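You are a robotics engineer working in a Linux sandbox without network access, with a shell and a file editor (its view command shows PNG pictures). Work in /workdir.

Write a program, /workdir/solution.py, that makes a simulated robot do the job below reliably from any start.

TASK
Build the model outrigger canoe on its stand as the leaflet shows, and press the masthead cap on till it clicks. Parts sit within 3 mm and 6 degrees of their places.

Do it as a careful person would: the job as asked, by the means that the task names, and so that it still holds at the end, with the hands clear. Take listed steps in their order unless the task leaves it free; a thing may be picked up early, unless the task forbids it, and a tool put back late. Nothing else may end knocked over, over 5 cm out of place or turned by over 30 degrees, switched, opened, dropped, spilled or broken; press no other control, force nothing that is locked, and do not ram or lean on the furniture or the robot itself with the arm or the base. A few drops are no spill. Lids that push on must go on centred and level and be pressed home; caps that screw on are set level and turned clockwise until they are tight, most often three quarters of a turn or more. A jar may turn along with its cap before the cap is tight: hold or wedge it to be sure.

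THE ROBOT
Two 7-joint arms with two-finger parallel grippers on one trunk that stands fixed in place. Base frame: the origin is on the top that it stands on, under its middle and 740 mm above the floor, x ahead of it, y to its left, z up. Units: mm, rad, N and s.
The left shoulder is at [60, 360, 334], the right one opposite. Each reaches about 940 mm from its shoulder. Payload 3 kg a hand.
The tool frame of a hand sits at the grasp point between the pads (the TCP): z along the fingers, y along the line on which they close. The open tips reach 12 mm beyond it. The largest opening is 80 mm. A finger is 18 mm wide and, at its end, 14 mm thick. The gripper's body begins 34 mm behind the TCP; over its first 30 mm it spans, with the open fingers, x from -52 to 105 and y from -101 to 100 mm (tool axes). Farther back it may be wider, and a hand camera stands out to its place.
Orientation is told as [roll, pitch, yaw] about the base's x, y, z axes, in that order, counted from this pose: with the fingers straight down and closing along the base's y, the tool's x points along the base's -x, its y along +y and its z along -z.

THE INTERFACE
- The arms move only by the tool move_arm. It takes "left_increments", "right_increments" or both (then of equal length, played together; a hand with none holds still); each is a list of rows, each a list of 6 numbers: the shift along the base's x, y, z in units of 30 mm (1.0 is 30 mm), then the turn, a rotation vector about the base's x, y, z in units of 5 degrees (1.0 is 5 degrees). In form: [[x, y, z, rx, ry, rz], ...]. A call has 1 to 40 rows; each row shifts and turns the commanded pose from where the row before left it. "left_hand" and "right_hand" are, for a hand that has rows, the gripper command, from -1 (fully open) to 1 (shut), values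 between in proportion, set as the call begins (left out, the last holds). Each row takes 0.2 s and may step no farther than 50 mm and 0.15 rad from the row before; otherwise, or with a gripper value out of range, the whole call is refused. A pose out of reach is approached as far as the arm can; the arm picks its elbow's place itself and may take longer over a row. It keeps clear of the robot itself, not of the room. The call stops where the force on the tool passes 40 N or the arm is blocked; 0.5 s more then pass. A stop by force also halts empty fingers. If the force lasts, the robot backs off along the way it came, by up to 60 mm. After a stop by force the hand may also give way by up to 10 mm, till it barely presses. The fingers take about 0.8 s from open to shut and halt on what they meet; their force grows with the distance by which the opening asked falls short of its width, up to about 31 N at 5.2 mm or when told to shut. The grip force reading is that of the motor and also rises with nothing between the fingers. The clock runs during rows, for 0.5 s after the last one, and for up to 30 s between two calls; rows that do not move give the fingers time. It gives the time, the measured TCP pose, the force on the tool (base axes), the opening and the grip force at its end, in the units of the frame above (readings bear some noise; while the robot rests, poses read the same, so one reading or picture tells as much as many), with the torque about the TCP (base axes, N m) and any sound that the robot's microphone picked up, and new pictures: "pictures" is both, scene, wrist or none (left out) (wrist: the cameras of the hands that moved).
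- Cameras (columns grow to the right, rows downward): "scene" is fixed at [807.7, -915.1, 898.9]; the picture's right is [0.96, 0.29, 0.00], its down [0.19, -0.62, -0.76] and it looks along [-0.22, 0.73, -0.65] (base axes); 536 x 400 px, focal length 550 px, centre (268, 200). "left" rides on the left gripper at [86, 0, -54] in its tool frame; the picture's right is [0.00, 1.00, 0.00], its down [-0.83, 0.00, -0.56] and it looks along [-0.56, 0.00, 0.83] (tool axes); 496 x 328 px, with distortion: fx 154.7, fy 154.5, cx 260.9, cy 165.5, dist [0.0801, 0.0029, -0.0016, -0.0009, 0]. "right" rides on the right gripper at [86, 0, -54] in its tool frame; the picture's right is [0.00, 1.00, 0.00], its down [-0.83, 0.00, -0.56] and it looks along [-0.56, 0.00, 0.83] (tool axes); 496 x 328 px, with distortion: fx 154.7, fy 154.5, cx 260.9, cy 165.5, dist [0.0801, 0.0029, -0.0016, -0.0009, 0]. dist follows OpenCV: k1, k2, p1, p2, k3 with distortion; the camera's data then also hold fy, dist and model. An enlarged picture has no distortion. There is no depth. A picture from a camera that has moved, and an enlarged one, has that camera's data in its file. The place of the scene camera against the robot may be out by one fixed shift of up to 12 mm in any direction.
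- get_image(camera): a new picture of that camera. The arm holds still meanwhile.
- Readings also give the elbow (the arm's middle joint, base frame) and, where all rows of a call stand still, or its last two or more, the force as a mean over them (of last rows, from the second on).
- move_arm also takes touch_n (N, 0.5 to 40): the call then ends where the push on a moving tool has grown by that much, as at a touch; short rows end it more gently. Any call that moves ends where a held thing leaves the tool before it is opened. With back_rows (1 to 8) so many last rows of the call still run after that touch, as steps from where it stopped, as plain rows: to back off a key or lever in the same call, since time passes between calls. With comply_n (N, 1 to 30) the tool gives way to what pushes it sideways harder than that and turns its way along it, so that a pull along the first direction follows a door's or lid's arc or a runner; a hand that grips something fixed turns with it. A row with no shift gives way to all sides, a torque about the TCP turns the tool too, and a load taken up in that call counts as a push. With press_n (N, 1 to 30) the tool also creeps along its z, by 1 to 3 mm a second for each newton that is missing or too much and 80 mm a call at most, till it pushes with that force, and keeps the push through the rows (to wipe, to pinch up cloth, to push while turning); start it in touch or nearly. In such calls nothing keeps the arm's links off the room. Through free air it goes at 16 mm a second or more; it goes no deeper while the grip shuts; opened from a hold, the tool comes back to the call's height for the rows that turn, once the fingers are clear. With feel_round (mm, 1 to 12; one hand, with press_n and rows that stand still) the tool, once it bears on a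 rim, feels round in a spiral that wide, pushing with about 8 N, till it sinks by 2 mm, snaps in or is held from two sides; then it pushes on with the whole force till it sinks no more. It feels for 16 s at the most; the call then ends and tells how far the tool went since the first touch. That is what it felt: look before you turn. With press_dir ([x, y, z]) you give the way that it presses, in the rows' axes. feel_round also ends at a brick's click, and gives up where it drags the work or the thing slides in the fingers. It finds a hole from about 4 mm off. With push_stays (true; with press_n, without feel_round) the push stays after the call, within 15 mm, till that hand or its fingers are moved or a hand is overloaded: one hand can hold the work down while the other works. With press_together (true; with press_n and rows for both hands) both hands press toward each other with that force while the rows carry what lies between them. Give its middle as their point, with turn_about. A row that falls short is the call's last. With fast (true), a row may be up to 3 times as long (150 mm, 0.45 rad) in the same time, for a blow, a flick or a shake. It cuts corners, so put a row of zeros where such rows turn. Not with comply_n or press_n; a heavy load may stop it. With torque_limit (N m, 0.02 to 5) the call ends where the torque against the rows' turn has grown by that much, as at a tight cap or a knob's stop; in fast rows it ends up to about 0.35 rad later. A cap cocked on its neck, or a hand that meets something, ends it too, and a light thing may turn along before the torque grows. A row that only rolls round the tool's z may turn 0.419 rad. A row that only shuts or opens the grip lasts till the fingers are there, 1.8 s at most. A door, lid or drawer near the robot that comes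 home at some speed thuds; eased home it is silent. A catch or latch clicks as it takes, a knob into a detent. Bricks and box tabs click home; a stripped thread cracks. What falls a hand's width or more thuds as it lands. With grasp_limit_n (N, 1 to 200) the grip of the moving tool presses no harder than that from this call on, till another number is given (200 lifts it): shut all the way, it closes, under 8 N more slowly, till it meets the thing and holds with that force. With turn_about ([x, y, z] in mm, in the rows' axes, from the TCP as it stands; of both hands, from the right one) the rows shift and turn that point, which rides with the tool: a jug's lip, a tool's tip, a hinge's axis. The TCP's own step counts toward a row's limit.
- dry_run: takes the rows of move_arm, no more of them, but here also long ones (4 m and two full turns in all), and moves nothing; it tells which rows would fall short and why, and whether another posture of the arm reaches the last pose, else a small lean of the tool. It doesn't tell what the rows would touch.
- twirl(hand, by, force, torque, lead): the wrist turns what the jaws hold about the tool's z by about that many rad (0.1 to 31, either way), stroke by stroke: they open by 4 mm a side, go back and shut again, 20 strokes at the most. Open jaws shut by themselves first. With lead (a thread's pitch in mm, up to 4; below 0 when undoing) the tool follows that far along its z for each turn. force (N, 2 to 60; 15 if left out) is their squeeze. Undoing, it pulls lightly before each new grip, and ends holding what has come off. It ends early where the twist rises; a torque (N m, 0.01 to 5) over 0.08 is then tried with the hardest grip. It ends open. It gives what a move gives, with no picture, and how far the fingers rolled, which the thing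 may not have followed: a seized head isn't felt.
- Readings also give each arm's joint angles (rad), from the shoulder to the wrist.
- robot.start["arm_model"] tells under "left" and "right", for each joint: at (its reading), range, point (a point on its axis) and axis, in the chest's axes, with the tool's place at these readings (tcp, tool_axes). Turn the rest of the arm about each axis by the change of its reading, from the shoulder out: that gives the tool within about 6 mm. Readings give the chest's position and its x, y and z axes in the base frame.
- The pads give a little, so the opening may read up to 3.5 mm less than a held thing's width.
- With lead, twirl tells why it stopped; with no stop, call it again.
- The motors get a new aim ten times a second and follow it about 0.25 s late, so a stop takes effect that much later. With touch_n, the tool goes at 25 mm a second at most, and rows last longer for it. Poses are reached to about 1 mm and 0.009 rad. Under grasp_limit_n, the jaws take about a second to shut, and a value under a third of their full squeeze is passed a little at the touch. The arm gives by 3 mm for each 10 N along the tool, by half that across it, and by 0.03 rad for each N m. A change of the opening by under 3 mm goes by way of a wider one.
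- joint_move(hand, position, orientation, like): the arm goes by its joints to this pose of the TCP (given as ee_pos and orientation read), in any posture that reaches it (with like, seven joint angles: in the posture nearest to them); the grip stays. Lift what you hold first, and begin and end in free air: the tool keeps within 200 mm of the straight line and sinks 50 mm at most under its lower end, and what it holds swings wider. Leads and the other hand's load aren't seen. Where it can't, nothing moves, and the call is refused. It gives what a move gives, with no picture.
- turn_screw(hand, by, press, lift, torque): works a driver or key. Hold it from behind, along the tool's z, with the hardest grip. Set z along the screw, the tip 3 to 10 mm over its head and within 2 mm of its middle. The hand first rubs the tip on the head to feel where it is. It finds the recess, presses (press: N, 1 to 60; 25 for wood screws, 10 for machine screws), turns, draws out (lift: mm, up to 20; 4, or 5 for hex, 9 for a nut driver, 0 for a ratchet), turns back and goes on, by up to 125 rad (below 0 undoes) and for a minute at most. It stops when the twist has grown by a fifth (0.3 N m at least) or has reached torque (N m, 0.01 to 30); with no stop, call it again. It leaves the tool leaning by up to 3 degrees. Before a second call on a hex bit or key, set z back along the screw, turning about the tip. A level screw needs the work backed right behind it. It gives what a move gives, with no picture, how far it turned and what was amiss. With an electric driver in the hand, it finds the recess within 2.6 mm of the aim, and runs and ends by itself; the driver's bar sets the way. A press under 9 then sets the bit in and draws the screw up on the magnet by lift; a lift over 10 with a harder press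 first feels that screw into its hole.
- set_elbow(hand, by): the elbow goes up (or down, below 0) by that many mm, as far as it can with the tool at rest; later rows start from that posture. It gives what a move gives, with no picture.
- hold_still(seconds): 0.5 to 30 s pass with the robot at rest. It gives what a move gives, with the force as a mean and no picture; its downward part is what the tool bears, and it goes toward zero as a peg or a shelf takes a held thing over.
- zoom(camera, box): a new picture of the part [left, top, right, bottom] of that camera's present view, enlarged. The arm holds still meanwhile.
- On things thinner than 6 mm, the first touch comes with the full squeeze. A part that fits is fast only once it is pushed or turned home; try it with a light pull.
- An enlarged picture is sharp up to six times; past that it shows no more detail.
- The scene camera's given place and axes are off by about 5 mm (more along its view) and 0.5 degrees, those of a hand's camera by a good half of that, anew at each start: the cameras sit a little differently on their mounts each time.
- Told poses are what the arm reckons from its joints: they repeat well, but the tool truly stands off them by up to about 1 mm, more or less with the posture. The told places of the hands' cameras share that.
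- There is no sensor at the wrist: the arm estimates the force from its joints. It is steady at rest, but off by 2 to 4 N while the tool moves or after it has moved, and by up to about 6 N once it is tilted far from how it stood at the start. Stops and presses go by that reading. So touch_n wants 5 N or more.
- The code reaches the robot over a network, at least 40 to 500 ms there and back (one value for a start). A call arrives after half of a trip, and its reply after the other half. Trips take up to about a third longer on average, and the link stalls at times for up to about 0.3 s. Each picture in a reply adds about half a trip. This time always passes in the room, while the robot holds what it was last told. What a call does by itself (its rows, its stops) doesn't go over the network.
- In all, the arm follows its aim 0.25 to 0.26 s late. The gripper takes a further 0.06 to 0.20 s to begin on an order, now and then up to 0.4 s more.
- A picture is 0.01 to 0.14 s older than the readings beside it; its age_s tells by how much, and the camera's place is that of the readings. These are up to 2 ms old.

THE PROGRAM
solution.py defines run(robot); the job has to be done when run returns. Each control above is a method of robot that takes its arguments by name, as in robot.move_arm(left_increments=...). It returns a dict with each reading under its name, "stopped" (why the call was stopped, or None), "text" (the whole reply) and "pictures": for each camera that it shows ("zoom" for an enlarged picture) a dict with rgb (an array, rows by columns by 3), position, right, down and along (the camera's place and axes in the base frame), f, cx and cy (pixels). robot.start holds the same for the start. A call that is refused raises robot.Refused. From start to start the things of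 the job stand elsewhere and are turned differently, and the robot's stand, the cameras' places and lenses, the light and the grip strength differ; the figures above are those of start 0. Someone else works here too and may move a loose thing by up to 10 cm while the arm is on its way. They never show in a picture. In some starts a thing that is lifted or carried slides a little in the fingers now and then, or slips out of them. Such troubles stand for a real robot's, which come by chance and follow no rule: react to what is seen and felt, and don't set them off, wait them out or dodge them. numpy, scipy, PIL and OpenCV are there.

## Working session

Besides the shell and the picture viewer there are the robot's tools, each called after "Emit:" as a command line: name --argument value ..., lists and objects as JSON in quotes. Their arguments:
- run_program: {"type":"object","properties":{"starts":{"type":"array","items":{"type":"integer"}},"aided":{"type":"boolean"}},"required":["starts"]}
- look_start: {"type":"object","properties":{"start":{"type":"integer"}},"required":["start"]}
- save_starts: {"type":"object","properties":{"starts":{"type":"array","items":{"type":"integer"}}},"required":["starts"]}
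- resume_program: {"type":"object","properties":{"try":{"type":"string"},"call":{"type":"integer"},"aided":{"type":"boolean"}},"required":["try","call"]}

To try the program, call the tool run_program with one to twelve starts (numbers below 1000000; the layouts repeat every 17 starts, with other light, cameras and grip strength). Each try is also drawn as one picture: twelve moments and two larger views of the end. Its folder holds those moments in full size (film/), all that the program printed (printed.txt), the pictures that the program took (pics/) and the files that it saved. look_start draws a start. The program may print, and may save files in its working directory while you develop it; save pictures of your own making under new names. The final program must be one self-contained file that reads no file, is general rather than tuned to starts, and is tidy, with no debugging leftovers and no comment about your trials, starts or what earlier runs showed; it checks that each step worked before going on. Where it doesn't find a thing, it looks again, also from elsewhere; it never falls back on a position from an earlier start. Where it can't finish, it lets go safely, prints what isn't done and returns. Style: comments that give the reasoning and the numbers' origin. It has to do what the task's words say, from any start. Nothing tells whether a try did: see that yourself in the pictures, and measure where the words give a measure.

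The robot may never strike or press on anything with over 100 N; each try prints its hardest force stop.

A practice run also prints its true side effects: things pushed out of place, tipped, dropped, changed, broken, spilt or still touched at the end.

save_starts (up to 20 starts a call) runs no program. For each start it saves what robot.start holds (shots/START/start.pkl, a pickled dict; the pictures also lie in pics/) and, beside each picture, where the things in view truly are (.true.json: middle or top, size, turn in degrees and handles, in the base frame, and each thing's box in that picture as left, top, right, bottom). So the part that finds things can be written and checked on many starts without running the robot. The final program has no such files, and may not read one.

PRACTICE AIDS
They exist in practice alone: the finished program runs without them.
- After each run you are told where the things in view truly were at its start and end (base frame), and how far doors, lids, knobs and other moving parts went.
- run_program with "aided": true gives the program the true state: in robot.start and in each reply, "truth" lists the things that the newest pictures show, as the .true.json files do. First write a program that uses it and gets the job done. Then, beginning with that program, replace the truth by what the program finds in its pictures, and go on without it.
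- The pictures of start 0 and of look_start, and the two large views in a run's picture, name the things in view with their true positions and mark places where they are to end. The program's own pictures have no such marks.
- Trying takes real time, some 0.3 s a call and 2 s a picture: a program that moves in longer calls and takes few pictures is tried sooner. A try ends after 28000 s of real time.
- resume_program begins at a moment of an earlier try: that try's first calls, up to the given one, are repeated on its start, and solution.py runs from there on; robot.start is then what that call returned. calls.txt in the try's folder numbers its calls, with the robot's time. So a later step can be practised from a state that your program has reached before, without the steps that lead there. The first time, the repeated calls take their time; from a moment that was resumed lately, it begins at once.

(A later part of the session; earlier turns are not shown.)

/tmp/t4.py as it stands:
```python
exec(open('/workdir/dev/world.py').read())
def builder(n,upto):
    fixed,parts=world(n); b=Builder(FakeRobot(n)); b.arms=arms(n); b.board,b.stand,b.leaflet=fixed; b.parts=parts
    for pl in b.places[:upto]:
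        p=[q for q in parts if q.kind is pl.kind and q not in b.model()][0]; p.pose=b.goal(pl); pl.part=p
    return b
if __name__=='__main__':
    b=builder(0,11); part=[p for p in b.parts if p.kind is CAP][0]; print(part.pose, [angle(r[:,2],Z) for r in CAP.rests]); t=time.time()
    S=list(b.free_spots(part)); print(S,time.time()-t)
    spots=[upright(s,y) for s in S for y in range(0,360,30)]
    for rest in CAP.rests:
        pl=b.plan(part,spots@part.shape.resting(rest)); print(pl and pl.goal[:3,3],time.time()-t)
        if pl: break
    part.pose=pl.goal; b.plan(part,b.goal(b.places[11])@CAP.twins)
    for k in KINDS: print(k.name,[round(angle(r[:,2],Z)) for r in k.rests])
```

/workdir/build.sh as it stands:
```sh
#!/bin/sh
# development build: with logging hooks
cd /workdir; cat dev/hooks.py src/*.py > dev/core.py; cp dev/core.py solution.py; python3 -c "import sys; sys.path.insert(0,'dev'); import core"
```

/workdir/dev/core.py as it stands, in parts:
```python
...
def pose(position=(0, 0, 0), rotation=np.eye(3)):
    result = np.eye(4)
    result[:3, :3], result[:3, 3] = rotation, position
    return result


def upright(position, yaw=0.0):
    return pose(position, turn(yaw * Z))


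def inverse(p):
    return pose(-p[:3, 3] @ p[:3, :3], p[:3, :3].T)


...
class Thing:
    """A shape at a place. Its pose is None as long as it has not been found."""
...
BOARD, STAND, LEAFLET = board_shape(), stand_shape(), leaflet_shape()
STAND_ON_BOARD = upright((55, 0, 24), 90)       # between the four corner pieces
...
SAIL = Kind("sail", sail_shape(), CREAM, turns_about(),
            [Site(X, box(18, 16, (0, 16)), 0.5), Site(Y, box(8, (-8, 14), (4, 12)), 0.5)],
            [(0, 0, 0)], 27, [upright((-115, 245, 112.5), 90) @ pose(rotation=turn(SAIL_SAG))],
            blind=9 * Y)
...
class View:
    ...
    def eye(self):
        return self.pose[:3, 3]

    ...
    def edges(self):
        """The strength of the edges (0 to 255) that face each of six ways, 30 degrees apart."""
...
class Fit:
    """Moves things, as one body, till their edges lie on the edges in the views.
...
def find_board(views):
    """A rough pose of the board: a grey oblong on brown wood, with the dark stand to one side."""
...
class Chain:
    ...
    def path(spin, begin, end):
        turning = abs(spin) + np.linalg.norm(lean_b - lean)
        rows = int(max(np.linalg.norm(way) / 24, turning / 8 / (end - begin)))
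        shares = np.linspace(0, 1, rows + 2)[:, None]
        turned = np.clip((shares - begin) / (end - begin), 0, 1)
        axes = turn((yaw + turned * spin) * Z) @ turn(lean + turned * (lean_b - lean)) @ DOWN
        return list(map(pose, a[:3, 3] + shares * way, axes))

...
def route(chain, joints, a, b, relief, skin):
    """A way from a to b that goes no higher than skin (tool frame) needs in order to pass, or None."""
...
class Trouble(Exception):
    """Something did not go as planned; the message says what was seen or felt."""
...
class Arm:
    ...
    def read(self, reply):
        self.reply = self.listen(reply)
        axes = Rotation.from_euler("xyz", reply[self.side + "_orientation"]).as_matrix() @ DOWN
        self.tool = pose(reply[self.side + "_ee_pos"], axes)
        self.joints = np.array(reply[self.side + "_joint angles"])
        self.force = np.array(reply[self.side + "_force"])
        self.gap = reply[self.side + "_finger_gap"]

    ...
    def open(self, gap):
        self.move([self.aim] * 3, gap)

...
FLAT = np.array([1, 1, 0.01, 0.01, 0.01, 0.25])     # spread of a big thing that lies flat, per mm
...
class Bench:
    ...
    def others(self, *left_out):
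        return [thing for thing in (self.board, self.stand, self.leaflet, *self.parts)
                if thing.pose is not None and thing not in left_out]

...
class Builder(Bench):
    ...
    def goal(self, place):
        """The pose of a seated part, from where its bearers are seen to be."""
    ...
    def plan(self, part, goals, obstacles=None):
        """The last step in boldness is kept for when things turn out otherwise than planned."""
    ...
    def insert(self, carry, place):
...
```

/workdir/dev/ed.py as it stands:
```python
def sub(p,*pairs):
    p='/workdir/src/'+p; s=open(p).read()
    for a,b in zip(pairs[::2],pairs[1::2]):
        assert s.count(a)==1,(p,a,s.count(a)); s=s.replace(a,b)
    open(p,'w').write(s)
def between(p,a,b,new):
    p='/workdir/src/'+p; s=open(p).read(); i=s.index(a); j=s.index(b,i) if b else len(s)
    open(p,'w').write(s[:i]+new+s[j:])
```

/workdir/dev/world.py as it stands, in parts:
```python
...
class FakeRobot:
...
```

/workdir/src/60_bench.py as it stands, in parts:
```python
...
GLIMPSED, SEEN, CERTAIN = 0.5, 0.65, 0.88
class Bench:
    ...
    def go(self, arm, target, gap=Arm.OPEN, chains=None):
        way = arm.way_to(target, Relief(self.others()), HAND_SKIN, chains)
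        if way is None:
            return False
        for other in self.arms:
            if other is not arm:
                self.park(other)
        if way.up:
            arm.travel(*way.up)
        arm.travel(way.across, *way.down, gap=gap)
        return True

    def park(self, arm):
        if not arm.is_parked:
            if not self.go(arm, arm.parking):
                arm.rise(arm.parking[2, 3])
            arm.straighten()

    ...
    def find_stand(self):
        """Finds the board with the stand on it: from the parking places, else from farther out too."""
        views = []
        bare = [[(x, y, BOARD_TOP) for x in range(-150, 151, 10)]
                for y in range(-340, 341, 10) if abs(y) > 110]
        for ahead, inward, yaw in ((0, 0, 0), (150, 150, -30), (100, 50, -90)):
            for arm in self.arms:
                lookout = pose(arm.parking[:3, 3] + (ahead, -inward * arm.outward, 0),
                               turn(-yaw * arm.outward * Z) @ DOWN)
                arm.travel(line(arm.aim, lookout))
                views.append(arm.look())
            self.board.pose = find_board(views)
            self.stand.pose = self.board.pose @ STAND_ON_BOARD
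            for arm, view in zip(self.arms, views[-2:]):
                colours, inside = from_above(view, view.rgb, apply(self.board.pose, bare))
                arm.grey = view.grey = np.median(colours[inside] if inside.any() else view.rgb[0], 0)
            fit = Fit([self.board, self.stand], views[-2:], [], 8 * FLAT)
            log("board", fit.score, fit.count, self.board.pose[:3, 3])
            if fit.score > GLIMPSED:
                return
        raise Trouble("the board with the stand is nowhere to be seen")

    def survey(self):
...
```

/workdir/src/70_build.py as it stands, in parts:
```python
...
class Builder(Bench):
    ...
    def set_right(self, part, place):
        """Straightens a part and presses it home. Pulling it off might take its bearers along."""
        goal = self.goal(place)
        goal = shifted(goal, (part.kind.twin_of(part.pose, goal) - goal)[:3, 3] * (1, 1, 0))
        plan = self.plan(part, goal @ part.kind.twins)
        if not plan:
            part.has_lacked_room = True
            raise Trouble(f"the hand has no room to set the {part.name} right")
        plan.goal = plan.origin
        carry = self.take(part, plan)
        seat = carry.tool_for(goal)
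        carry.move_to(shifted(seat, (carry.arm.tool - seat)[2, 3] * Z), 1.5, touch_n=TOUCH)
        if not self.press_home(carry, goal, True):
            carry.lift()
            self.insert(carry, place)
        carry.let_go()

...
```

```bash
cd /workdir && sed -i 's/turn(-yaw \* arm.outward \* Z) @ DOWN)/turn(yaw * arm.outward * Z) @ DOWN)/' src/60_bench.py && ./build.sh && (python3 /tmp/smoke.py 8 > /tmp/o1 2>&1 & python3 /tmp/smoke.py 12 > /tmp/o2 2>&1; wait); tail -12 /tmp/o1 /tmp/o2 2>/dev/null || (tail -n 12 /tmp/o1; tail -n 12 /tmp/o2); cat > /tmp/s2.py <<'E'
# survey against recorded pictures
exec(open('/tmp/smoke.py').read().split("for p in b.parts: p.is_measured")[0])
W=survey(n)[0]; b.parts=Bench(FakeRobot(n)).parts; b.board.pose=b.stand.pose=b.leaflet.pose=None
order=[0,1, 2,3,4,5,0, 6,7,8,9,1]+list(range(10,18))+[0,1]
def look(s,points=None,load=None):
    v=W[order.pop(0)]; s.tool=v.hands[0].pose; s.mount=inverse(s.tool)@v.pose; return v
Arm.look=look
b.survey(); print('\n'.join(l[:150] for l in L if 'guess' not in l))
E
python3 /tmp/s2.py 8
```

```text
no grip on the seat suited its place, so it was laid down anew
[] 495.3999999999804
TROUBLE no grip on the seat suited its place, so it was laid down anew
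Traceback (most recent call last):
  File "/tmp/smoke.py", line 32, in <module>
    b.places[10].part=None; b.set_right(b.parts[[p.kind for p in b.parts].index(SAIL)],b.places[10]); b.take_stock(b.loose())
                            ~~~~~~~~~~~^^^^^^^^^^^^^^^^^^^^^^^^^^^^^^^^^^^^^^^^^^^^^^^^^^^^^^^^^^^^^
  File "/workdir/dev/core.py", line 2246, in set_right
    raise Trouble(f"the hand has no room to set the {part.name} right")
core.Trouble: the hand has no room to set the sail right
no grip on the seat suited its place, so it was laid down anew
[] 501.79999999998006
TROUBLE no grip on the seat suited its place, so it was laid down anew
Traceback (most recent call last):
  File "/tmp/smoke.py", line 32, in <module>
    b.places[10].part=None; b.set_right(b.parts[[p.kind for p in b.parts].index(SAIL)],b.places[10]); b.take_stock(b.loose())
                            ~~~~~~~~~~~^^^^^^^^^^^^^^^^^^^^^^^^^^^^^^^^^^^^^^^^^^^^^^^^^^^^^^^^^^^^^
  File "/workdir/dev/core.py", line 2246, in set_right
    raise Trouble(f"the hand has no room to set the {part.name} right")
core.Trouble: the hand has no room to set the sail rightTraceback (most recent call last):
  File "/tmp/s2.py", line 8, in <module>
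    b.survey(); print('\n'.join(l[:150] for l in L if 'guess' not in l))
    ~~~~~~~~^^
  File "/workdir/dev/core.py", line 1645, in survey
    self.park_both()
    ~~~~~~~~~~~~~~^^
  File "/workdir/dev/core.py", line 1611, in park_both
    self.park(arm)
    ~~~~~~~~~^^^^^
  File "/workdir/dev/core.py", line 1605, in park
    if not self.go(arm, arm.parking):
           ~~~~~~~^^^^^^^^^^^^^^^^^^
  File "/workdir/dev/core.py", line 1597, in go
    self.park(other)
    ~~~~~~~~~^^^^^^^
  File "/workdir/dev/core.py", line 1605, in park
    if not self.go(arm, arm.parking):
           ~~~~~~~^^^^^^^^^^^^^^^^^^
  File "/workdir/dev/core.py", line 1597, in go
    self.park(other)
    ~~~~~~~~~^^^^^^^
  File "/workdir/dev/core.py", line 1605, in park
    if not self.go(arm, arm.parking):
           ~~~~~~~^^^^^^^^^^^^^^^^^^
  File "/workdir/dev/core.py", line 1597, in go
    self.park(other)
    ~~~~~~~~~^^^^^^^
  File "/workdir/dev/core.py", line 1605, in park
    if not self.go(arm, arm.parking):
           ~~~~~~~^^^^^^^^^^^^^^^^^^
  File "/workdir/dev/core.py", line 1597, in go
    self.park(other)
    ~~~~~~~~~^^^^^^^
  File "/workdir/dev/core.py", line 1605, in park
    if not self.go(arm, arm.parking):
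           ~~~~~~~^^^^^^^^^^^^^^^^^^
  File "/workdir/dev/core.py", line 1597, in go
    self.park(other)
    ~~~~~~~~~^^^^^^^
  File "/workdir/dev/core.py", line 1605, in park
    if not self.go(arm, arm.parking):
           ~~~~~~~^^^^^^^^^^^^^^^^^^
  File "/workdir/dev/core.py", line 1597, in go
    self.park(other)
    ~~~~~~~~~^^^^^^^
  File "/workdir/dev/core.py", line 1605, in park
    if not self.go(arm, arm.parking):
           ~~~~~~~^^^^^^^^^^^^^^^^^^
  File "/workdir/dev/core.py", line 1597, in go
    self.park(other)
    ~~~~~~~~~^^^^^^^
  File "/workdir/dev/core.py", line 1605, in park
    if not self.go(arm, arm.parking):
           ~~~~~~~^^^^^^^^^^^^^^^^^^
  File "/workdir/dev/core.py", line 1597, in go
    self.park(other)
    ~~~~~~~~~^^^^^^^
  File "/workdir/dev/core.py", line 1605, in park
    if not self.go(arm, arm.parking):
           ~~~~~~~^^^^^^^^^^^^^^^^^^
  File "/workdir/dev/core.py", line 1597, in go
    self.park(other)
    ~~~~~~~~~^^^^^^^
  File "/workdir/dev/core.py", line 1605, in park
    if not self.go(arm, arm.parking):
           ~~~~~~~^^^^^^^^^^^^^^^^^^
  File "/workdir/dev/core.py", line 1597, in go
    self.park(other)
    ~~~~~~~~~^^^^^^^
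  File "/workdir/dev/core.py", line 1605, in park
    if not self.go(arm, arm.parking):
           ~~~~~~~^^^^^^^^^^^^^^^^^^
  File "/workdir/dev/core.py", line 1597, in go
    self.park(other)
    ~~~~~~~~~^^^^^^^
  File "/workdir/dev/core.py", line 1605, in park
    if not self.go(arm, arm.parking):
           ~~~~~~~^^^^^^^^^^^^^^^^^^
  File "/workdir/dev/core.py", line 1597, in go
    self.park(other)
    ~~~~~~~~~^^^^^^^
  File "/workdir/dev/core.py", line 1605, in park
    if not self.go(arm, arm.parking):
           ~~~~~~~^^^^^^^^^^^^^^^^^^
  File "/workdir/dev/core.py", line 1597, in go
    self.park(other)
    ~~~~~~~~~^^^^^^^
  File "/workdir/dev/core.py", line 1605, in park
    if not self.go(arm, arm.parking):
           ~~~~~~~^^^^^^^^^^^^^^^^^^
  File "/workdir/dev/core.py", line 1597, in go
    self.park(other)
    ~~~~~~~~~^^^^^^^
  File "/workdir/dev/core.py", line 1605, in park
    if not self.go(arm, arm.parking):
           ~~~~~~~^^^^^^^^^^^^^^^^^^
  File "/workdir/dev/core.py", line 1597, in go
    self.park(other)
    ~~~~~~~~~^^^^^^^
  File "/workdir/dev/core.py", line 1605, in park
    if not self.go(arm, arm.parking):
           ~~~~~~~^^^^^^^^^^^^^^^^^^
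  File "/workdir/dev/core.py", line 1597, in go
    self.park(other)
    ~~~~~~~~~^^^^^^^
  File "/workdir/dev/core.py", line 1605, in park
    if not self.go(arm, arm.parking):
           ~~~~~~~^^^^^^^^^^^^^^^^^^
  File "/workdir/dev/core.py", line 1597, in go
    self.park(other)
    ~~~~~~~~~^^^^^^^
  File "/workdir/dev/core.py", line 1605, in park
    if not self.go(arm, arm.parking):
           ~~~~~~~^^^^^^^^^^^^^^^^^^
  File "/workdir/dev/core.py", line 1597, in go
    self.park(other)
    ~~~~~~~~~^^^^^^^
  File "/workdir/dev/core.py", line 1605, in park
    if not self.go(arm, arm.parking):
           ~~~~~~~^^^^^^^^^^^^^^^^^^
  File "/workdir/dev/core.py", line 1597, in go
    self.park(other)
    ~~~~~~~~~^^^^^^^
  File "/workdir/dev/core.py", line 1605, in park
    if not self.go(arm, arm.parking):
           ~~~~~~~^^^^^^^^^^^^^^^^^^
  File "/workdir/dev/core.py", line 1597, in go
    self.park(other)
    ~~~~~~~~~^^^^^^^
  File "/workdir/dev/core.py", line 1605, in park
    if not self.go(arm, arm.parking):
           ~~~~~~~^^^^^^^^^^^^^^^^^^
  File "/workdir/dev/core.py", line 1597, in go
    self.park(other)
    ~~~~~~~~~^^^^^^^
  File "/workdir/dev/core.py", line 1605, in park
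    if not self.go(arm, arm.parking):
           ~~~~~~~^^^^^^^^^^^^^^^^^^
  File "/workdir/dev/core.py", line 1597, in go
    self.park(other)
    ~~~~~~~~~^^^^^^^
  File "/workdir/dev/core.py", line 1605, in park
    if not self.go(arm, arm.parking):
           ~~~~~~~^^^^^^^^^^^^^^^^^^
  File "/workdir/dev/core.py", line 1597, in go
    self.park(other)
    ~~~~~~~~~^^^^^^^
  File "/workdir/dev/core.py", line 1605, in park
    if not self.go(arm, arm.parking):
           ~~~~~~~^^^^^^^^^^^^^^^^^^
  File "/workdir/dev/core.py", line 1597, in go
    self.park(other)
    ~~~~~~~~~^^^^^^^
  File "/workdir/dev/core.py", line 1605, in park
    if not self.go(arm, arm.parking):
           ~~~~~~~^^^^^^^^^^^^^^^^^^
  File "/workdir/dev/core.py", line 1597, in go
    self.park(other)
    ~~~~~~~~~^^^^^^^
  File "/workdir/dev/core.py", line 1605, in park
    if not self.go(arm, arm.parking):
           ~~~~~~~^^^^^^^^^^^^^^^^^^
  File "/workdir/dev/core.py", line 1597, in go
    self.park(other)
    ~~~~~~~~~^^^^^^^
  File "/workdir/dev/core.py", line 1605, in park
    if not self.go(arm, arm.parking):
           ~~~~~~~^^^^^^^^^^^^^^^^^^
  File "/workdir/dev/core.py", line 1597, in go
    self.park(other)
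    ~~~~~~~~~^^^^^^^
  File "/workdir/dev/core.py", line 1605, in park
    if not self.go(arm, arm.parking):
           ~~~~~~~^^^^^^^^^^^^^^^^^^
  File "/workdir/dev/core.py", line 1597, in go
    self.park(other)
    ~~~~~~~~~^^^^^^^
  File "/workdir/dev/core.py", line 1605, in park
    if not self.go(arm, arm.parking):
           ~~~~~~~^^^^^^^^^^^^^^^^^^
  File "/workdir/dev/core.py", line 1597, in go
    self.park(other)
    ~~~~~~~~~^^^^^^^
  File "/workdir/dev/core.py", line 1605, in park
    if not self.go(arm, arm.parking):
           ~~~~~~~^^^^^^^^^^^^^^^^^^
  File "/workdir/dev/core.py", line 1597, in go
    self.park(other)
    ~~~~~~~~~^^^^^^^
  File "/workdir/dev/core.py", line 1605, in park
    if not self.go(arm, arm.parking):
           ~~~~~~~^^^^^^^^^^^^^^^^^^
  File "/workdir/dev/core.py", line 1597, in go
    self.park(other)
    ~~~~~~~~~^^^^^^^
  File "/workdir/dev/core.py", line 1605, in park
    if not self.go(arm, arm.parking):
           ~~~~~~~^^^^^^^^^^^^^^^^^^
  File "/workdir/dev/core.py", line 1597, in go
    self.park(other)
    ~~~~~~~~~^^^^^^^
  File "/workdir/dev/core.py", line 1605, in park
    if not self.go(arm, arm.parking):
           ~~~~~~~^^^^^^^^^^^^^^^^^^
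  File "/workdir/dev/core.py", line 1597, in go
    self.park(other)
    ~~~~~~~~~^^^^^^^
  File "/workdir/dev/core.py", line 1605, in park
    if not self.go(arm, arm.parking):
           ~~~~~~~^^^^^^^^^^^^^^^^^^
  File "/workdir/dev/core.py", line 1597, in go
    self.park(other)
    ~~~~~~~~~^^^^^^^
  File "/workdir/dev/core.py", line 1605, in park
    if not self.go(arm, arm.parking):
           ~~~~~~~^^^^^^^^^^^^^^^^^^
  File "/workdir/dev/core.py", line 1597, in go
    self.park(other)
    ~~~~~~~~~^^^^^^^
  File "/workdir/dev/core.py", line 1605, in park
    if not self.go(arm, arm.parking):
           ~~~~~~~^^^^^^^^^^^^^^^^^^
  File "/workdir/dev/core.py", line 1597, in go
    self.park(other)
    ~~~~~~~~~^^^^^^^
  File "/workdir/dev/core.py", line 1605, in park
    if not self.go(arm, arm.parking):
           ~~~~~~~^^^^^^^^^^^^^^^^^^
  File "/workdir/dev/core.py", line 1597, in go
    self.park(other)
    ~~~~~~~~~^^^^^^^
  File "/workdir/dev/core.py", line 1605, in park
    if not self.go(arm, arm.parking):
           ~~~~~~~^^^^^^^^^^^^^^^^^^
  File "/workdir/dev/core.py", line 1597, in go
    self.park(other)
    ~~~~~~~~~^^^^^^^
  File "/workdir/dev/core.py", line 1605, in park
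    if not self.go(arm, arm.parking):
           ~~~~~~~^^^^^^^^^^^^^^^^^^
  File "/workdir/dev/core.py", line 1597, in go
    self.park(other)
    ~~~~~~~~~^^^^^^^
  File "/workdir/dev/core.py", line 1605, in park
    if not self.go(arm, arm.parking):
           ~~~~~~~^^^^^^^^^^^^^^^^^^
  File "/workdir/dev/core.py", line 1597, in go
    self.park(other)
    ~~~~~~~~~^^^^^^^
  File "/workdir/dev/core.py", line 1605, in park
    if not self.go(arm, arm.parking):
           ~~~~~~~^^^^^^^^^^^^^^^^^^
  File "/workdir/dev/core.py", line 1597, in go
    self.park(other)
    ~~~~~~~~~^^^^^^^
  File "/workdir/dev/core.py", line 1605, in park
    if not self.go(arm, arm.parking):
           ~~~~~~~^^^^^^^^^^^^^^^^^^
  File "/workdir/dev/core.py", line 1597, in go
    self.park(other)
    ~~~~~~~~~^^^^^^^
  File "/workdir/dev/core.py", line 1605, in park
    if not self.go(arm, arm.parking):
           ~~~~~~~^^^^^^^^^^^^^^^^^^
  File "/workdir/dev/core.py", line 1597, in go
    self.park(other)
    ~~~~~~~~~^^^^^^^
  File "/workdir/dev/core.py", line 1605, in park
    if not self.go(arm, arm.parking):
           ~~~~~~~^^^^^^^^^^^^^^^^^^
  File "/workdir/dev/core.py", line 1597, in go
    self.park(other)
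    ~~~~~~~~~^^^^^^^
  File "/workdir/dev/core.py", line 1605, in park
    if not self.go(arm, arm.parking):
           ~~~~~~~^^^^^^^^^^^^^^^^^^
  File "/workdir/dev/core.py", line 1597, in go
    self.park(other)
    ~~~~~~~~~^^^^^^^
  File "/workdir/dev/core.py", line 1605, in park
    if not self.go(arm, arm.parking):
           ~~~~~~~^^^^^^^^^^^^^^^^^^
  File "/workdir/dev/core.py", line 1597, in go
    self.park(other)
    ~~~~~~~~~^^^^^^^
  File "/workdir/dev/core.py", line 1605, in park
    if not self.go(arm, arm.parking):
           ~~~~~~~^^^^^^^^^^^^^^^^^^
  File "/workdir/dev/core.py", line 1597, in go
    self.park(other)
    ~~~~~~~~~^^^^^^^
  File "/workdir/dev/core.py", line 1605, in park
    if not self.go(arm, arm.parking):
           ~~~~~~~^^^^^^^^^^^^^^^^^^
  File "/workdir/dev/core.py", line 1597, in go
    self.park(other)
    ~~~~~~~~~^^^^^^^
  File "/workdir/dev/core.py", line 1605, in park
    if not self.go(arm, arm.parking):
           ~~~~~~~^^^^^^^^^^^^^^^^^^
  File "/workdir/dev/core.py", line 1597, in go
    self.park(other)
    ~~~~~~~~~^^^^^^^
  File "/workdir/dev/core.py", line 1605, in park
    if not self.go(arm, arm.parking):
           ~~~~~~~^^^^^^^^^^^^^^^^^^
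  File "/workdir/dev/core.py", line 1597, in go
    self.park(other)
    ~~~~~~~~~^^^^^^^
  File "/workdir/dev/core.py", line 1605, in park
    if not self.go(arm, arm.parking):
           ~~~~~~~^^^^^^^^^^^^^^^^^^
  File "/workdir/dev/core.py", line 1597, in go
    self.park(other)
    ~~~~~~~~~^^^^^^^
  File "/workdir/dev/core.py", line 1605, in park
    if not self.go(arm, arm.parking):
           ~~~~~~~^^^^^^^^^^^^^^^^^^
  File "/workdir/dev/core.py", line 1597, in go
    self.park(other)
    ~~~~~~~~~^^^^^^^
  File "/workdir/dev/core.py", line 1605, in park
    if not self.go(arm, arm.parking):
           ~~~~~~~^^^^^^^^^^^^^^^^^^
  File "/workdir/dev/core.py", line 1597, in go
    self.park(other)
    ~~~~~~~~~^^^^^^^
  File "/workdir/dev/core.py", line 1605, in park
    if not self.go(arm, arm.parking):
           ~~~~~~~^^^^^^^^^^^^^^^^^^
  File "/workdir/dev/core.py", line 1597, in go
    self.park(other)
    ~~~~~~~~~^^^^^^^
  File "/workdir/dev/core.py", line 1605, in park
    if not self.go(arm, arm.parking):
           ~~~~~~~^^^^^^^^^^^^^^^^^^
  File "/workdir/dev/core.py", line 1597, in go
    self.park(other)
    ~~~~~~~~~^^^^^^^
  File "/workdir/dev/core.py", line 1605, in park
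    if not self.go(arm, arm.parking):
           ~~~~~~~^^^^^^^^^^^^^^^^^^
  File "/workdir/dev/core.py", line 1597, in go
    self.park(other)
    ~~~~~~~~~^^^^^^^
  File "/workdir/dev/core.py", line 1605, in park
    if not self.go(arm, arm.parking):
           ~~~~~~~^^^^^^^^^^^^^^^^^^
  File "/workdir/dev/core.py", line 1597, in go
    self.park(other)
    ~~~~~~~~~^^^^^^^
  File "/workdir/dev/core.py", line 1605, in park
    if not self.go(arm, arm.parking):
           ~~~~~~~^^^^^^^^^^^^^^^^^^
  File "/workdir/dev/core.py", line 1597, in go
    self.park(other)
    ~~~~~~~~~^^^^^^^
  File "/workdir/dev/core.py", line 1605, in park
    if not self.go(arm, arm.parking):
           ~~~~~~~^^^^^^^^^^^^^^^^^^
  File "/workdir/dev/core.py", line 1597, in go
    self.park(other)
    ~~~~~~~~~^^^^^^^
  File "/workdir/dev/core.py", line 1605, in park
    if not self.go(arm, arm.parking):
           ~~~~~~~^^^^^^^^^^^^^^^^^^
  File "/workdir/dev/core.py", line 1597, in go
    self.park(other)
    ~~~~~~~~~^^^^^^^
  File "/workdir/dev/core.py", line 1605, in park
    if not self.go(arm, arm.parking):
           ~~~~~~~^^^^^^^^^^^^^^^^^^
  File "/workdir/dev/core.py", line 1597, in go
    self.park(other)
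    ~~~~~~~~~^^^^^^^
  File "/workdir/dev/core.py", line 1605, in park
    if not self.go(arm, arm.parking):
           ~~~~~~~^^^^^^^^^^^^^^^^^^
  File "/workdir/dev/core.py", line 1597, in go
    self.park(other)
    ~~~~~~~~~^^^^^^^
  File "/workdir/dev/core.py", line 1605, in park
    if not self.go(arm, arm.parking):
           ~~~~~~~^^^^^^^^^^^^^^^^^^
  File "/workdir/dev/core.py", line 1597, in go
    self.park(other)
    ~~~~~~~~~^^^^^^^
  File "/workdir/dev/core.py", line 1605, in park
    if not self.go(arm, arm.parking):
           ~~~~~~~^^^^^^^^^^^^^^^^^^
  File "/workdir/dev/core.py", line 1597, in go
    self.park(other)
    ~~~~~~~~~^^^^^^^
  File "/workdir/dev/core.py", line 1605, in park
    if not self.go(arm, arm.parking):
           ~~~~~~~^^^^^^^^^^^^^^^^^^
  File "/workdir/dev/core.py", line 1597, in go
    self.park(other)
    ~~~~~~~~~^^^^^^^
  File "/workdir/dev/core.py", line 1605, in park
< truncated lines 402-2644 >
...~~~~~~~^^^^^^^
  File "/workdir/dev/core.py", line 1605, in park
    if not self.go(arm, arm.parking):
           ~~~~~~~^^^^^^^^^^^^^^^^^^
  File "/workdir/dev/core.py", line 1597, in go
    self.park(other)
    ~~~~~~~~~^^^^^^^
  File "/workdir/dev/core.py", line 1605, in park
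    if not self.go(arm, arm.parking):
           ~~~~~~~^^^^^^^^^^^^^^^^^^
  File "/workdir/dev/core.py", line 1597, in go
    self.park(other)
    ~~~~~~~~~^^^^^^^
  File "/workdir/dev/core.py", line 1605, in park
    if not self.go(arm, arm.parking):
           ~~~~~~~^^^^^^^^^^^^^^^^^^
  File "/workdir/dev/core.py", line 1597, in go
    self.park(other)
    ~~~~~~~~~^^^^^^^
  File "/workdir/dev/core.py", line 1605, in park
    if not self.go(arm, arm.parking):
           ~~~~~~~^^^^^^^^^^^^^^^^^^
  File "/workdir/dev/core.py", line 1597, in go
    self.park(other)
    ~~~~~~~~~^^^^^^^
  File "/workdir/dev/core.py", line 1605, in park
    if not self.go(arm, arm.parking):
           ~~~~~~~^^^^^^^^^^^^^^^^^^
  File "/workdir/dev/core.py", line 1597, in go
    self.park(other)
    ~~~~~~~~~^^^^^^^
  File "/workdir/dev/core.py", line 1605, in park
    if not self.go(arm, arm.parking):
           ~~~~~~~^^^^^^^^^^^^^^^^^^
  File "/workdir/dev/core.py", line 1597, in go
    self.park(other)
    ~~~~~~~~~^^^^^^^
  File "/workdir/dev/core.py", line 1605, in park
    if not self.go(arm, arm.parking):
           ~~~~~~~^^^^^^^^^^^^^^^^^^
  File "/workdir/dev/core.py", line 1597, in go
    self.park(other)
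    ~~~~~~~~~^^^^^^^
  File "/workdir/dev/core.py", line 1605, in park
    if not self.go(arm, arm.parking):
           ~~~~~~~^^^^^^^^^^^^^^^^^^
  File "/workdir/dev/core.py", line 1597, in go
    self.park(other)
    ~~~~~~~~~^^^^^^^
  File "/workdir/dev/core.py", line 1605, in park
    if not self.go(arm, arm.parking):
           ~~~~~~~^^^^^^^^^^^^^^^^^^
  File "/workdir/dev/core.py", line 1597, in go
    self.park(other)
    ~~~~~~~~~^^^^^^^
  File "/workdir/dev/core.py", line 1605, in park
    if not self.go(arm, arm.parking):
           ~~~~~~~^^^^^^^^^^^^^^^^^^
  File "/workdir/dev/core.py", line 1597, in go
    self.park(other)
    ~~~~~~~~~^^^^^^^
  File "/workdir/dev/core.py", line 1605, in park
    if not self.go(arm, arm.parking):
           ~~~~~~~^^^^^^^^^^^^^^^^^^
  File "/workdir/dev/core.py", line 1597, in go
    self.park(other)
    ~~~~~~~~~^^^^^^^
  File "/workdir/dev/core.py", line 1605, in park
    if not self.go(arm, arm.parking):
           ~~~~~~~^^^^^^^^^^^^^^^^^^
  File "/workdir/dev/core.py", line 1597, in go
    self.park(other)
    ~~~~~~~~~^^^^^^^
  File "/workdir/dev/core.py", line 1605, in park
    if not self.go(arm, arm.parking):
           ~~~~~~~^^^^^^^^^^^^^^^^^^
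  File "/workdir/dev/core.py", line 1597, in go
    self.park(other)
    ~~~~~~~~~^^^^^^^
  File "/workdir/dev/core.py", line 1605, in park
    if not self.go(arm, arm.parking):
           ~~~~~~~^^^^^^^^^^^^^^^^^^
  File "/workdir/dev/core.py", line 1597, in go
    self.park(other)
    ~~~~~~~~~^^^^^^^
  File "/workdir/dev/core.py", line 1605, in park
    if not self.go(arm, arm.parking):
           ~~~~~~~^^^^^^^^^^^^^^^^^^
  File "/workdir/dev/core.py", line 1597, in go
    self.park(other)
    ~~~~~~~~~^^^^^^^
  File "/workdir/dev/core.py", line 1605, in park
    if not self.go(arm, arm.parking):
           ~~~~~~~^^^^^^^^^^^^^^^^^^
  File "/workdir/dev/core.py", line 1597, in go
    self.park(other)
    ~~~~~~~~~^^^^^^^
  File "/workdir/dev/core.py", line 1605, in park
    if not self.go(arm, arm.parking):
           ~~~~~~~^^^^^^^^^^^^^^^^^^
  File "/workdir/dev/core.py", line 1597, in go
    self.park(other)
    ~~~~~~~~~^^^^^^^
  File "/workdir/dev/core.py", line 1605, in park
    if not self.go(arm, arm.parking):
           ~~~~~~~^^^^^^^^^^^^^^^^^^
  File "/workdir/dev/core.py", line 1597, in go
    self.park(other)
    ~~~~~~~~~^^^^^^^
  File "/workdir/dev/core.py", line 1605, in park
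    if not self.go(arm, arm.parking):
           ~~~~~~~^^^^^^^^^^^^^^^^^^
  File "/workdir/dev/core.py", line 1597, in go
    self.park(other)
    ~~~~~~~~~^^^^^^^
  File "/workdir/dev/core.py", line 1605, in park
    if not self.go(arm, arm.parking):
           ~~~~~~~^^^^^^^^^^^^^^^^^^
  File "/workdir/dev/core.py", line 1597, in go
    self.park(other)
    ~~~~~~~~~^^^^^^^
  File "/workdir/dev/core.py", line 1605, in park
    if not self.go(arm, arm.parking):
           ~~~~~~~^^^^^^^^^^^^^^^^^^
  File "/workdir/dev/core.py", line 1597, in go
    self.park(other)
    ~~~~~~~~~^^^^^^^
  File "/workdir/dev/core.py", line 1605, in park
    if not self.go(arm, arm.parking):
           ~~~~~~~^^^^^^^^^^^^^^^^^^
  File "/workdir/dev/core.py", line 1597, in go
    self.park(other)
    ~~~~~~~~~^^^^^^^
  File "/workdir/dev/core.py", line 1605, in park
    if not self.go(arm, arm.parking):
           ~~~~~~~^^^^^^^^^^^^^^^^^^
  File "/workdir/dev/core.py", line 1597, in go
    self.park(other)
    ~~~~~~~~~^^^^^^^
  File "/workdir/dev/core.py", line 1605, in park
    if not self.go(arm, arm.parking):
           ~~~~~~~^^^^^^^^^^^^^^^^^^
  File "/workdir/dev/core.py", line 1597, in go
    self.park(other)
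    ~~~~~~~~~^^^^^^^
  File "/workdir/dev/core.py", line 1605, in park
    if not self.go(arm, arm.parking):
           ~~~~~~~^^^^^^^^^^^^^^^^^^
  File "/workdir/dev/core.py", line 1597, in go
    self.park(other)
    ~~~~~~~~~^^^^^^^
  File "/workdir/dev/core.py", line 1605, in park
    if not self.go(arm, arm.parking):
           ~~~~~~~^^^^^^^^^^^^^^^^^^
  File "/workdir/dev/core.py", line 1597, in go
    self.park(other)
    ~~~~~~~~~^^^^^^^
  File "/workdir/dev/core.py", line 1605, in park
    if not self.go(arm, arm.parking):
           ~~~~~~~^^^^^^^^^^^^^^^^^^
  File "/workdir/dev/core.py", line 1597, in go
    self.park(other)
    ~~~~~~~~~^^^^^^^
  File "/workdir/dev/core.py", line 1605, in park
    if not self.go(arm, arm.parking):
           ~~~~~~~^^^^^^^^^^^^^^^^^^
  File "/workdir/dev/core.py", line 1597, in go
    self.park(other)
    ~~~~~~~~~^^^^^^^
  File "/workdir/dev/core.py", line 1605, in park
    if not self.go(arm, arm.parking):
           ~~~~~~~^^^^^^^^^^^^^^^^^^
  File "/workdir/dev/core.py", line 1597, in go
    self.park(other)
    ~~~~~~~~~^^^^^^^
  File "/workdir/dev/core.py", line 1605, in park
    if not self.go(arm, arm.parking):
           ~~~~~~~^^^^^^^^^^^^^^^^^^
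  File "/workdir/dev/core.py", line 1597, in go
    self.park(other)
    ~~~~~~~~~^^^^^^^
  File "/workdir/dev/core.py", line 1605, in park
    if not self.go(arm, arm.parking):
           ~~~~~~~^^^^^^^^^^^^^^^^^^
  File "/workdir/dev/core.py", line 1597, in go
    self.park(other)
    ~~~~~~~~~^^^^^^^
  File "/workdir/dev/core.py", line 1605, in park
    if not self.go(arm, arm.parking):
           ~~~~~~~^^^^^^^^^^^^^^^^^^
  File "/workdir/dev/core.py", line 1597, in go
    self.park(other)
    ~~~~~~~~~^^^^^^^
  File "/workdir/dev/core.py", line 1605, in park
    if not self.go(arm, arm.parking):
           ~~~~~~~^^^^^^^^^^^^^^^^^^
  File "/workdir/dev/core.py", line 1597, in go
    self.park(other)
    ~~~~~~~~~^^^^^^^
  File "/workdir/dev/core.py", line 1605, in park
    if not self.go(arm, arm.parking):
           ~~~~~~~^^^^^^^^^^^^^^^^^^
  File "/workdir/dev/core.py", line 1597, in go
    self.park(other)
    ~~~~~~~~~^^^^^^^
  File "/workdir/dev/core.py", line 1605, in park
    if not self.go(arm, arm.parking):
           ~~~~~~~^^^^^^^^^^^^^^^^^^
  File "/workdir/dev/core.py", line 1597, in go
    self.park(other)
    ~~~~~~~~~^^^^^^^
  File "/workdir/dev/core.py", line 1605, in park
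    if not self.go(arm, arm.parking):
           ~~~~~~~^^^^^^^^^^^^^^^^^^
  File "/workdir/dev/core.py", line 1597, in go
    self.park(other)
    ~~~~~~~~~^^^^^^^
  File "/workdir/dev/core.py", line 1605, in park
    if not self.go(arm, arm.parking):
           ~~~~~~~^^^^^^^^^^^^^^^^^^
  File "/workdir/dev/core.py", line 1597, in go
    self.park(other)
    ~~~~~~~~~^^^^^^^
  File "/workdir/dev/core.py", line 1605, in park
    if not self.go(arm, arm.parking):
           ~~~~~~~^^^^^^^^^^^^^^^^^^
  File "/workdir/dev/core.py", line 1597, in go
    self.park(other)
    ~~~~~~~~~^^^^^^^
  File "/workdir/dev/core.py", line 1605, in park
    if not self.go(arm, arm.parking):
           ~~~~~~~^^^^^^^^^^^^^^^^^^
  File "/workdir/dev/core.py", line 1597, in go
    self.park(other)
    ~~~~~~~~~^^^^^^^
  File "/workdir/dev/core.py", line 1605, in park
    if not self.go(arm, arm.parking):
           ~~~~~~~^^^^^^^^^^^^^^^^^^
  File "/workdir/dev/core.py", line 1597, in go
    self.park(other)
    ~~~~~~~~~^^^^^^^
  File "/workdir/dev/core.py", line 1605, in park
    if not self.go(arm, arm.parking):
           ~~~~~~~^^^^^^^^^^^^^^^^^^
  File "/workdir/dev/core.py", line 1597, in go
    self.park(other)
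    ~~~~~~~~~^^^^^^^
  File "/workdir/dev/core.py", line 1605, in park
    if not self.go(arm, arm.parking):
           ~~~~~~~^^^^^^^^^^^^^^^^^^
  File "/workdir/dev/core.py", line 1597, in go
    self.park(other)
    ~~~~~~~~~^^^^^^^
  File "/workdir/dev/core.py", line 1605, in park
    if not self.go(arm, arm.parking):
           ~~~~~~~^^^^^^^^^^^^^^^^^^
  File "/workdir/dev/core.py", line 1597, in go
    self.park(other)
    ~~~~~~~~~^^^^^^^
  File "/workdir/dev/core.py", line 1605, in park
    if not self.go(arm, arm.parking):
           ~~~~~~~^^^^^^^^^^^^^^^^^^
  File "/workdir/dev/core.py", line 1597, in go
    self.park(other)
    ~~~~~~~~~^^^^^^^
  File "/workdir/dev/core.py", line 1605, in park
    if not self.go(arm, arm.parking):
           ~~~~~~~^^^^^^^^^^^^^^^^^^
  File "/workdir/dev/core.py", line 1597, in go
    self.park(other)
    ~~~~~~~~~^^^^^^^
  File "/workdir/dev/core.py", line 1605, in park
    if not self.go(arm, arm.parking):
           ~~~~~~~^^^^^^^^^^^^^^^^^^
  File "/workdir/dev/core.py", line 1597, in go
    self.park(other)
    ~~~~~~~~~^^^^^^^
  File "/workdir/dev/core.py", line 1605, in park
    if not self.go(arm, arm.parking):
           ~~~~~~~^^^^^^^^^^^^^^^^^^
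  File "/workdir/dev/core.py", line 1597, in go
    self.park(other)
    ~~~~~~~~~^^^^^^^
  File "/workdir/dev/core.py", line 1605, in park
    if not self.go(arm, arm.parking):
           ~~~~~~~^^^^^^^^^^^^^^^^^^
  File "/workdir/dev/core.py", line 1597, in go
    self.park(other)
    ~~~~~~~~~^^^^^^^
  File "/workdir/dev/core.py", line 1605, in park
    if not self.go(arm, arm.parking):
           ~~~~~~~^^^^^^^^^^^^^^^^^^
  File "/workdir/dev/core.py", line 1597, in go
    self.park(other)
    ~~~~~~~~~^^^^^^^
  File "/workdir/dev/core.py", line 1605, in park
    if not self.go(arm, arm.parking):
           ~~~~~~~^^^^^^^^^^^^^^^^^^
  File "/workdir/dev/core.py", line 1597, in go
    self.park(other)
    ~~~~~~~~~^^^^^^^
  File "/workdir/dev/core.py", line 1605, in park
    if not self.go(arm, arm.parking):
           ~~~~~~~^^^^^^^^^^^^^^^^^^
  File "/workdir/dev/core.py", line 1597, in go
    self.park(other)
    ~~~~~~~~~^^^^^^^
  File "/workdir/dev/core.py", line 1605, in park
    if not self.go(arm, arm.parking):
           ~~~~~~~^^^^^^^^^^^^^^^^^^
  File "/workdir/dev/core.py", line 1597, in go
    self.park(other)
    ~~~~~~~~~^^^^^^^
  File "/workdir/dev/core.py", line 1605, in park
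    if not self.go(arm, arm.parking):
           ~~~~~~~^^^^^^^^^^^^^^^^^^
  File "/workdir/dev/core.py", line 1597, in go
    self.park(other)
    ~~~~~~~~~^^^^^^^
  File "/workdir/dev/core.py", line 1605, in park
    if not self.go(arm, arm.parking):
           ~~~~~~~^^^^^^^^^^^^^^^^^^
  File "/workdir/dev/core.py", line 1592, in go
    way = arm.way_to(target, Relief(self.others()), HAND_SKIN, chains)
  File "/workdir/dev/core.py", line 1363, in way_to
    return next(filter(None, ways), None)
  File "/workdir/dev/core.py", line 1362, in <genexpr>
    ways = (route(chain, self.joints, self.aim, target, relief, skin) for chain in chains or self.chains)
            ~~~~~^^^^^^^^^^^^^^^^^^^^^^^^^^^^^^^^^^^^^^^^^^^^^^^^^^^^
  File "/workdir/dev/core.py", line 1256, in route
    if not chain.can_end(joints, sum(leaving + [paths[0], line(paths[0][-1], end)] + coming, []), relief):
           ~~~~~~~~~~~~~^^^^^^^^^^^^^^^^^^^^^^^^^^^^^^^^^^^^^^^^^^^^^^^^^^^^^^^^^^^^^^^^^^^^^^^^^^^^^^^^^
  File "/workdir/dev/core.py", line 1192, in can_end
    return self.trace(joints, path[-1:], relief, 0.0) is not None
           ~~~~~~~~~~^^^^^^^^^^^^^^^^^^^^^^^^^^^^^^^^
  File "/workdir/dev/core.py", line 1184, in trace
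    if not arrives or self.spare(joints) < least or not self.is_clear(joints, relief):
                                                        ~~~~~~~~~~~~~^^^^^^^^^^^^^^^^
  File "/workdir/dev/core.py", line 1173, in is_clear
    return all(relief.room(np.vstack([centre + radius * DOME for a, b, radius in links
                                      for centre in np.linspace(a, b, 4)]),
                           round(self.caution * margin)) >= 0
               for links, margin in ((swaying, LINK_MARGIN), (in_line, TRAVEL_MARGIN)))
  File "/workdir/dev/core.py", line 1173, in <genexpr>
    return all(relief.room(np.vstack([centre + radius * DOME for a, b, radius in links
               ~~~~~~~~~~~^^^^^^^^^^^^^^^^^^^^^^^^^^^^^^^^^^^^^^^^^^^^^^^^^^^^^^^^^^^^
                                      for centre in np.linspace(a, b, 4)]),
                                      ^^^^^^^^^^^^^^^^^^^^^^^^^^^^^^^^^^^^^
                           round(self.caution * margin)) >= 0
                           ^^^^^^^^^^^^^^^^^^^^^^^^^^^^^
  File "/workdir/dev/core.py", line 1111, in room
    return (points[..., 2] - self.under(points, margin)).min(-1) - margin
                             ~~~~~~~~~~^^^^^^^^^^^^^^^^
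  File "/workdir/dev/core.py", line 1105, in under
    x, y = (np.clip(points[..., k] - self.CORNER[k] + 0.5, 0, self.SIZE[k] - 1).astype(int)
    ^^^^
  File "/workdir/dev/core.py", line 1105, in <genexpr>
    x, y = (np.clip(points[..., k] - self.CORNER[k] + 0.5, 0, self.SIZE[k] - 1).astype(int)
            ~~~~~~~^^^^^^^^^^^^^^^^^^^^^^^^^^^^^^^^^^^^^^^^^^^^^^^^^^^^^^^^^^^^
    return _wrapfunc(a, 'clip', a_min, a_max, out=out, **kwargs)
RecursionError: maximum recursion depth exceeded
```

```bash
cd /workdir && python3 - <<'E'
import sys; sys.path.insert(0,'dev')
from ed import *
sub('60_bench.py','''            if other is not arm:
                self.park(other)''','''            if other is not arm and target is not arm.parking:
                self.park(other)''')
E
./build.sh; python3 /tmp/s2.py 8 2>&1 | tail -n 14 | cut -c1-150; cat > /tmp/t14.py <<'E'
exec(open('/tmp/t4.py').read().split("if __name__")[0])
core.log=lambda *a:None
for n in (8,2):
  for upto in (11,12):
    b=builder(n,upto); m,s,c=[p.part for p in b.places[9:]]; sag=b.places[10].sag
    m.pose=m.pose@sag; s.pose=m.pose@b.places[10].on_bearer@sag
    if c: c.pose=m.pose@b.places[11].on_bearer
    base=s.pose; o=[]
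    for yaw in (0,20,60,120,180,-60):
        s.pose=base@upright((0,0,0),yaw); s.has_lacked_room=True
        pl=b.plan(s,b.goal(b.places[10])@SAIL.twins); o.append(pl and f'{pl.cost:.1f}')
    print(n,upto,o)
E
python3 /tmp/t14.py 2>&1 | tail -n 5
```

```text
board 0.63 877 (506.1 15.1 -0.00)
mount (0.13 -0.18 0.10 -0.03 -0.03 -0.02 0.00 -0.06 0.06) (559.9 9.90 24.0) 4
mount (-0.25 -0.17 0.08 -0.02 0.03 0.02 0.35 0.03 -0.12) (560.3 10.0 24.0) 4
leaflet (207.4 -5.76 132.5) (-0.00 0.00 3.56) [0.70 0.73 0.74 0.74 0.75 0.78 0.80 0.89 0.89 0.89 0.89 0.90 0.90 0.94]
leads float [[0.53 (522.8 422.9 28.5)] [0.02 (530.0 11.0 34.0)] [0.01 (550.1 -6.88 34.0)] [0.00 (270.8 -126.8 77.1)]]
leads mast block [[0.37 (513.1 -359.4 9.00)] [0.37 (513.3 -359.2 9.00)] [0.13 (471.2 393.0 9.00)] [0.04 (374.7 -261.9 28.0)]]
leads seat [[0.79 (272.5 -267.8 4.50)] [0.00 (628.8 34.7 28.5)] [0.00 (631.6 -16.1 28.5)] [0.00 (554.0 -20.3 28.5)]]
leads cap [[0.56 (434.2 269.6 19.5)] [0.00 (560.9 -132.8 31.5)] [0.00 (483.9 -1.04 31.5)] [0.00 (483.7 -0.85 31.5)]]
8 11 ['0.9', '1.0', '1.0', '1.2', '1.8', '1.0']
8 12 [None, None, None, None, None, None]
2 11 ['1.1', '1.2', '1.4', '1.3', '1.3', '1.1']
2 12 [None, None, None, None, None, None]
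```

```bash
cd /workdir && python3 - <<'E'
import sys; sys.path.insert(0,'dev')
from ed import *
sub('70_build.py','''        plan = self.plan(part, goal @ part.kind.twins)
''','''        # The fingers slide down past the cap, which is no wider than the sail's collar under it.
        plan = self.plan(part, goal @ part.kind.twins, self.others(part, self.places[-1].part))
''')
E
./build.sh; cat > /tmp/s3.py <<'E'
exec(open('/tmp/t4.py').read().split("if __name__")[0])
for n in (0,2,4,5,7,8):
    W=survey(n)[0][:2]; o=[]
    p=find_board(W)
    for d in (np.eye(4),upright((0,0,0),180),upright((60,90,0),0),upright((0,60,0),0)):
        B=Thing('b',BOARD,p@d); S=Thing('s',STAND,B.pose@STAND_ON_BOARD); o.append(round(Fit([B,S],W,[],8*FLAT).score,2))
    print(n,o)
E
python3 /tmp/s3.py 2>&1 | tail -n 8;  python3 /tmp/t14.py 2>&1 | tail -n 5
```

```text
0 [0.76, 0.43, 0.33, 0.48]
2 [0.68, 0.44, 0.38, 0.44]
4 [0.61, 0.38, 0.28, 0.39]
5 [0.73, 0.41, 0.34, 0.43]
7 [0.69, 0.37, 0.33, 0.43]
8 [0.63, 0.35, 0.35, 0.42]
8 11 ['0.9', '1.0', '1.0', '1.2', '1.8', '1.0']
8 12 [None, None, None, None, None, None]
2 11 ['1.1', '1.2', '1.4', '1.3', '1.3', '1.1']
2 12 [None, None, None, None, None, None]
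```

```bash
cd /workdir && python3 - <<'E'
import sys; sys.path.insert(0,'dev')
from ed import *
sub('60_bench.py','''            if fit.score > GLIMPSED:
                return
        raise Trouble("the board''','''            # The more views the colours were matched in, the less is asked of the edges.
            if fit.score > GLIMPSED - 0.03 * (len(views) - 2):
                return
        raise Trouble("the board''')
E
./build.sh; python3 /tmp/smoke.py 6 2>&1 | tail -n 5 | cut -c1-150
```

```text
no grip on the seat suited its place, so it was laid down anew
[] 534.1999999999845
TROUBLE no grip on the seat suited its place, so it was laid down anew
```

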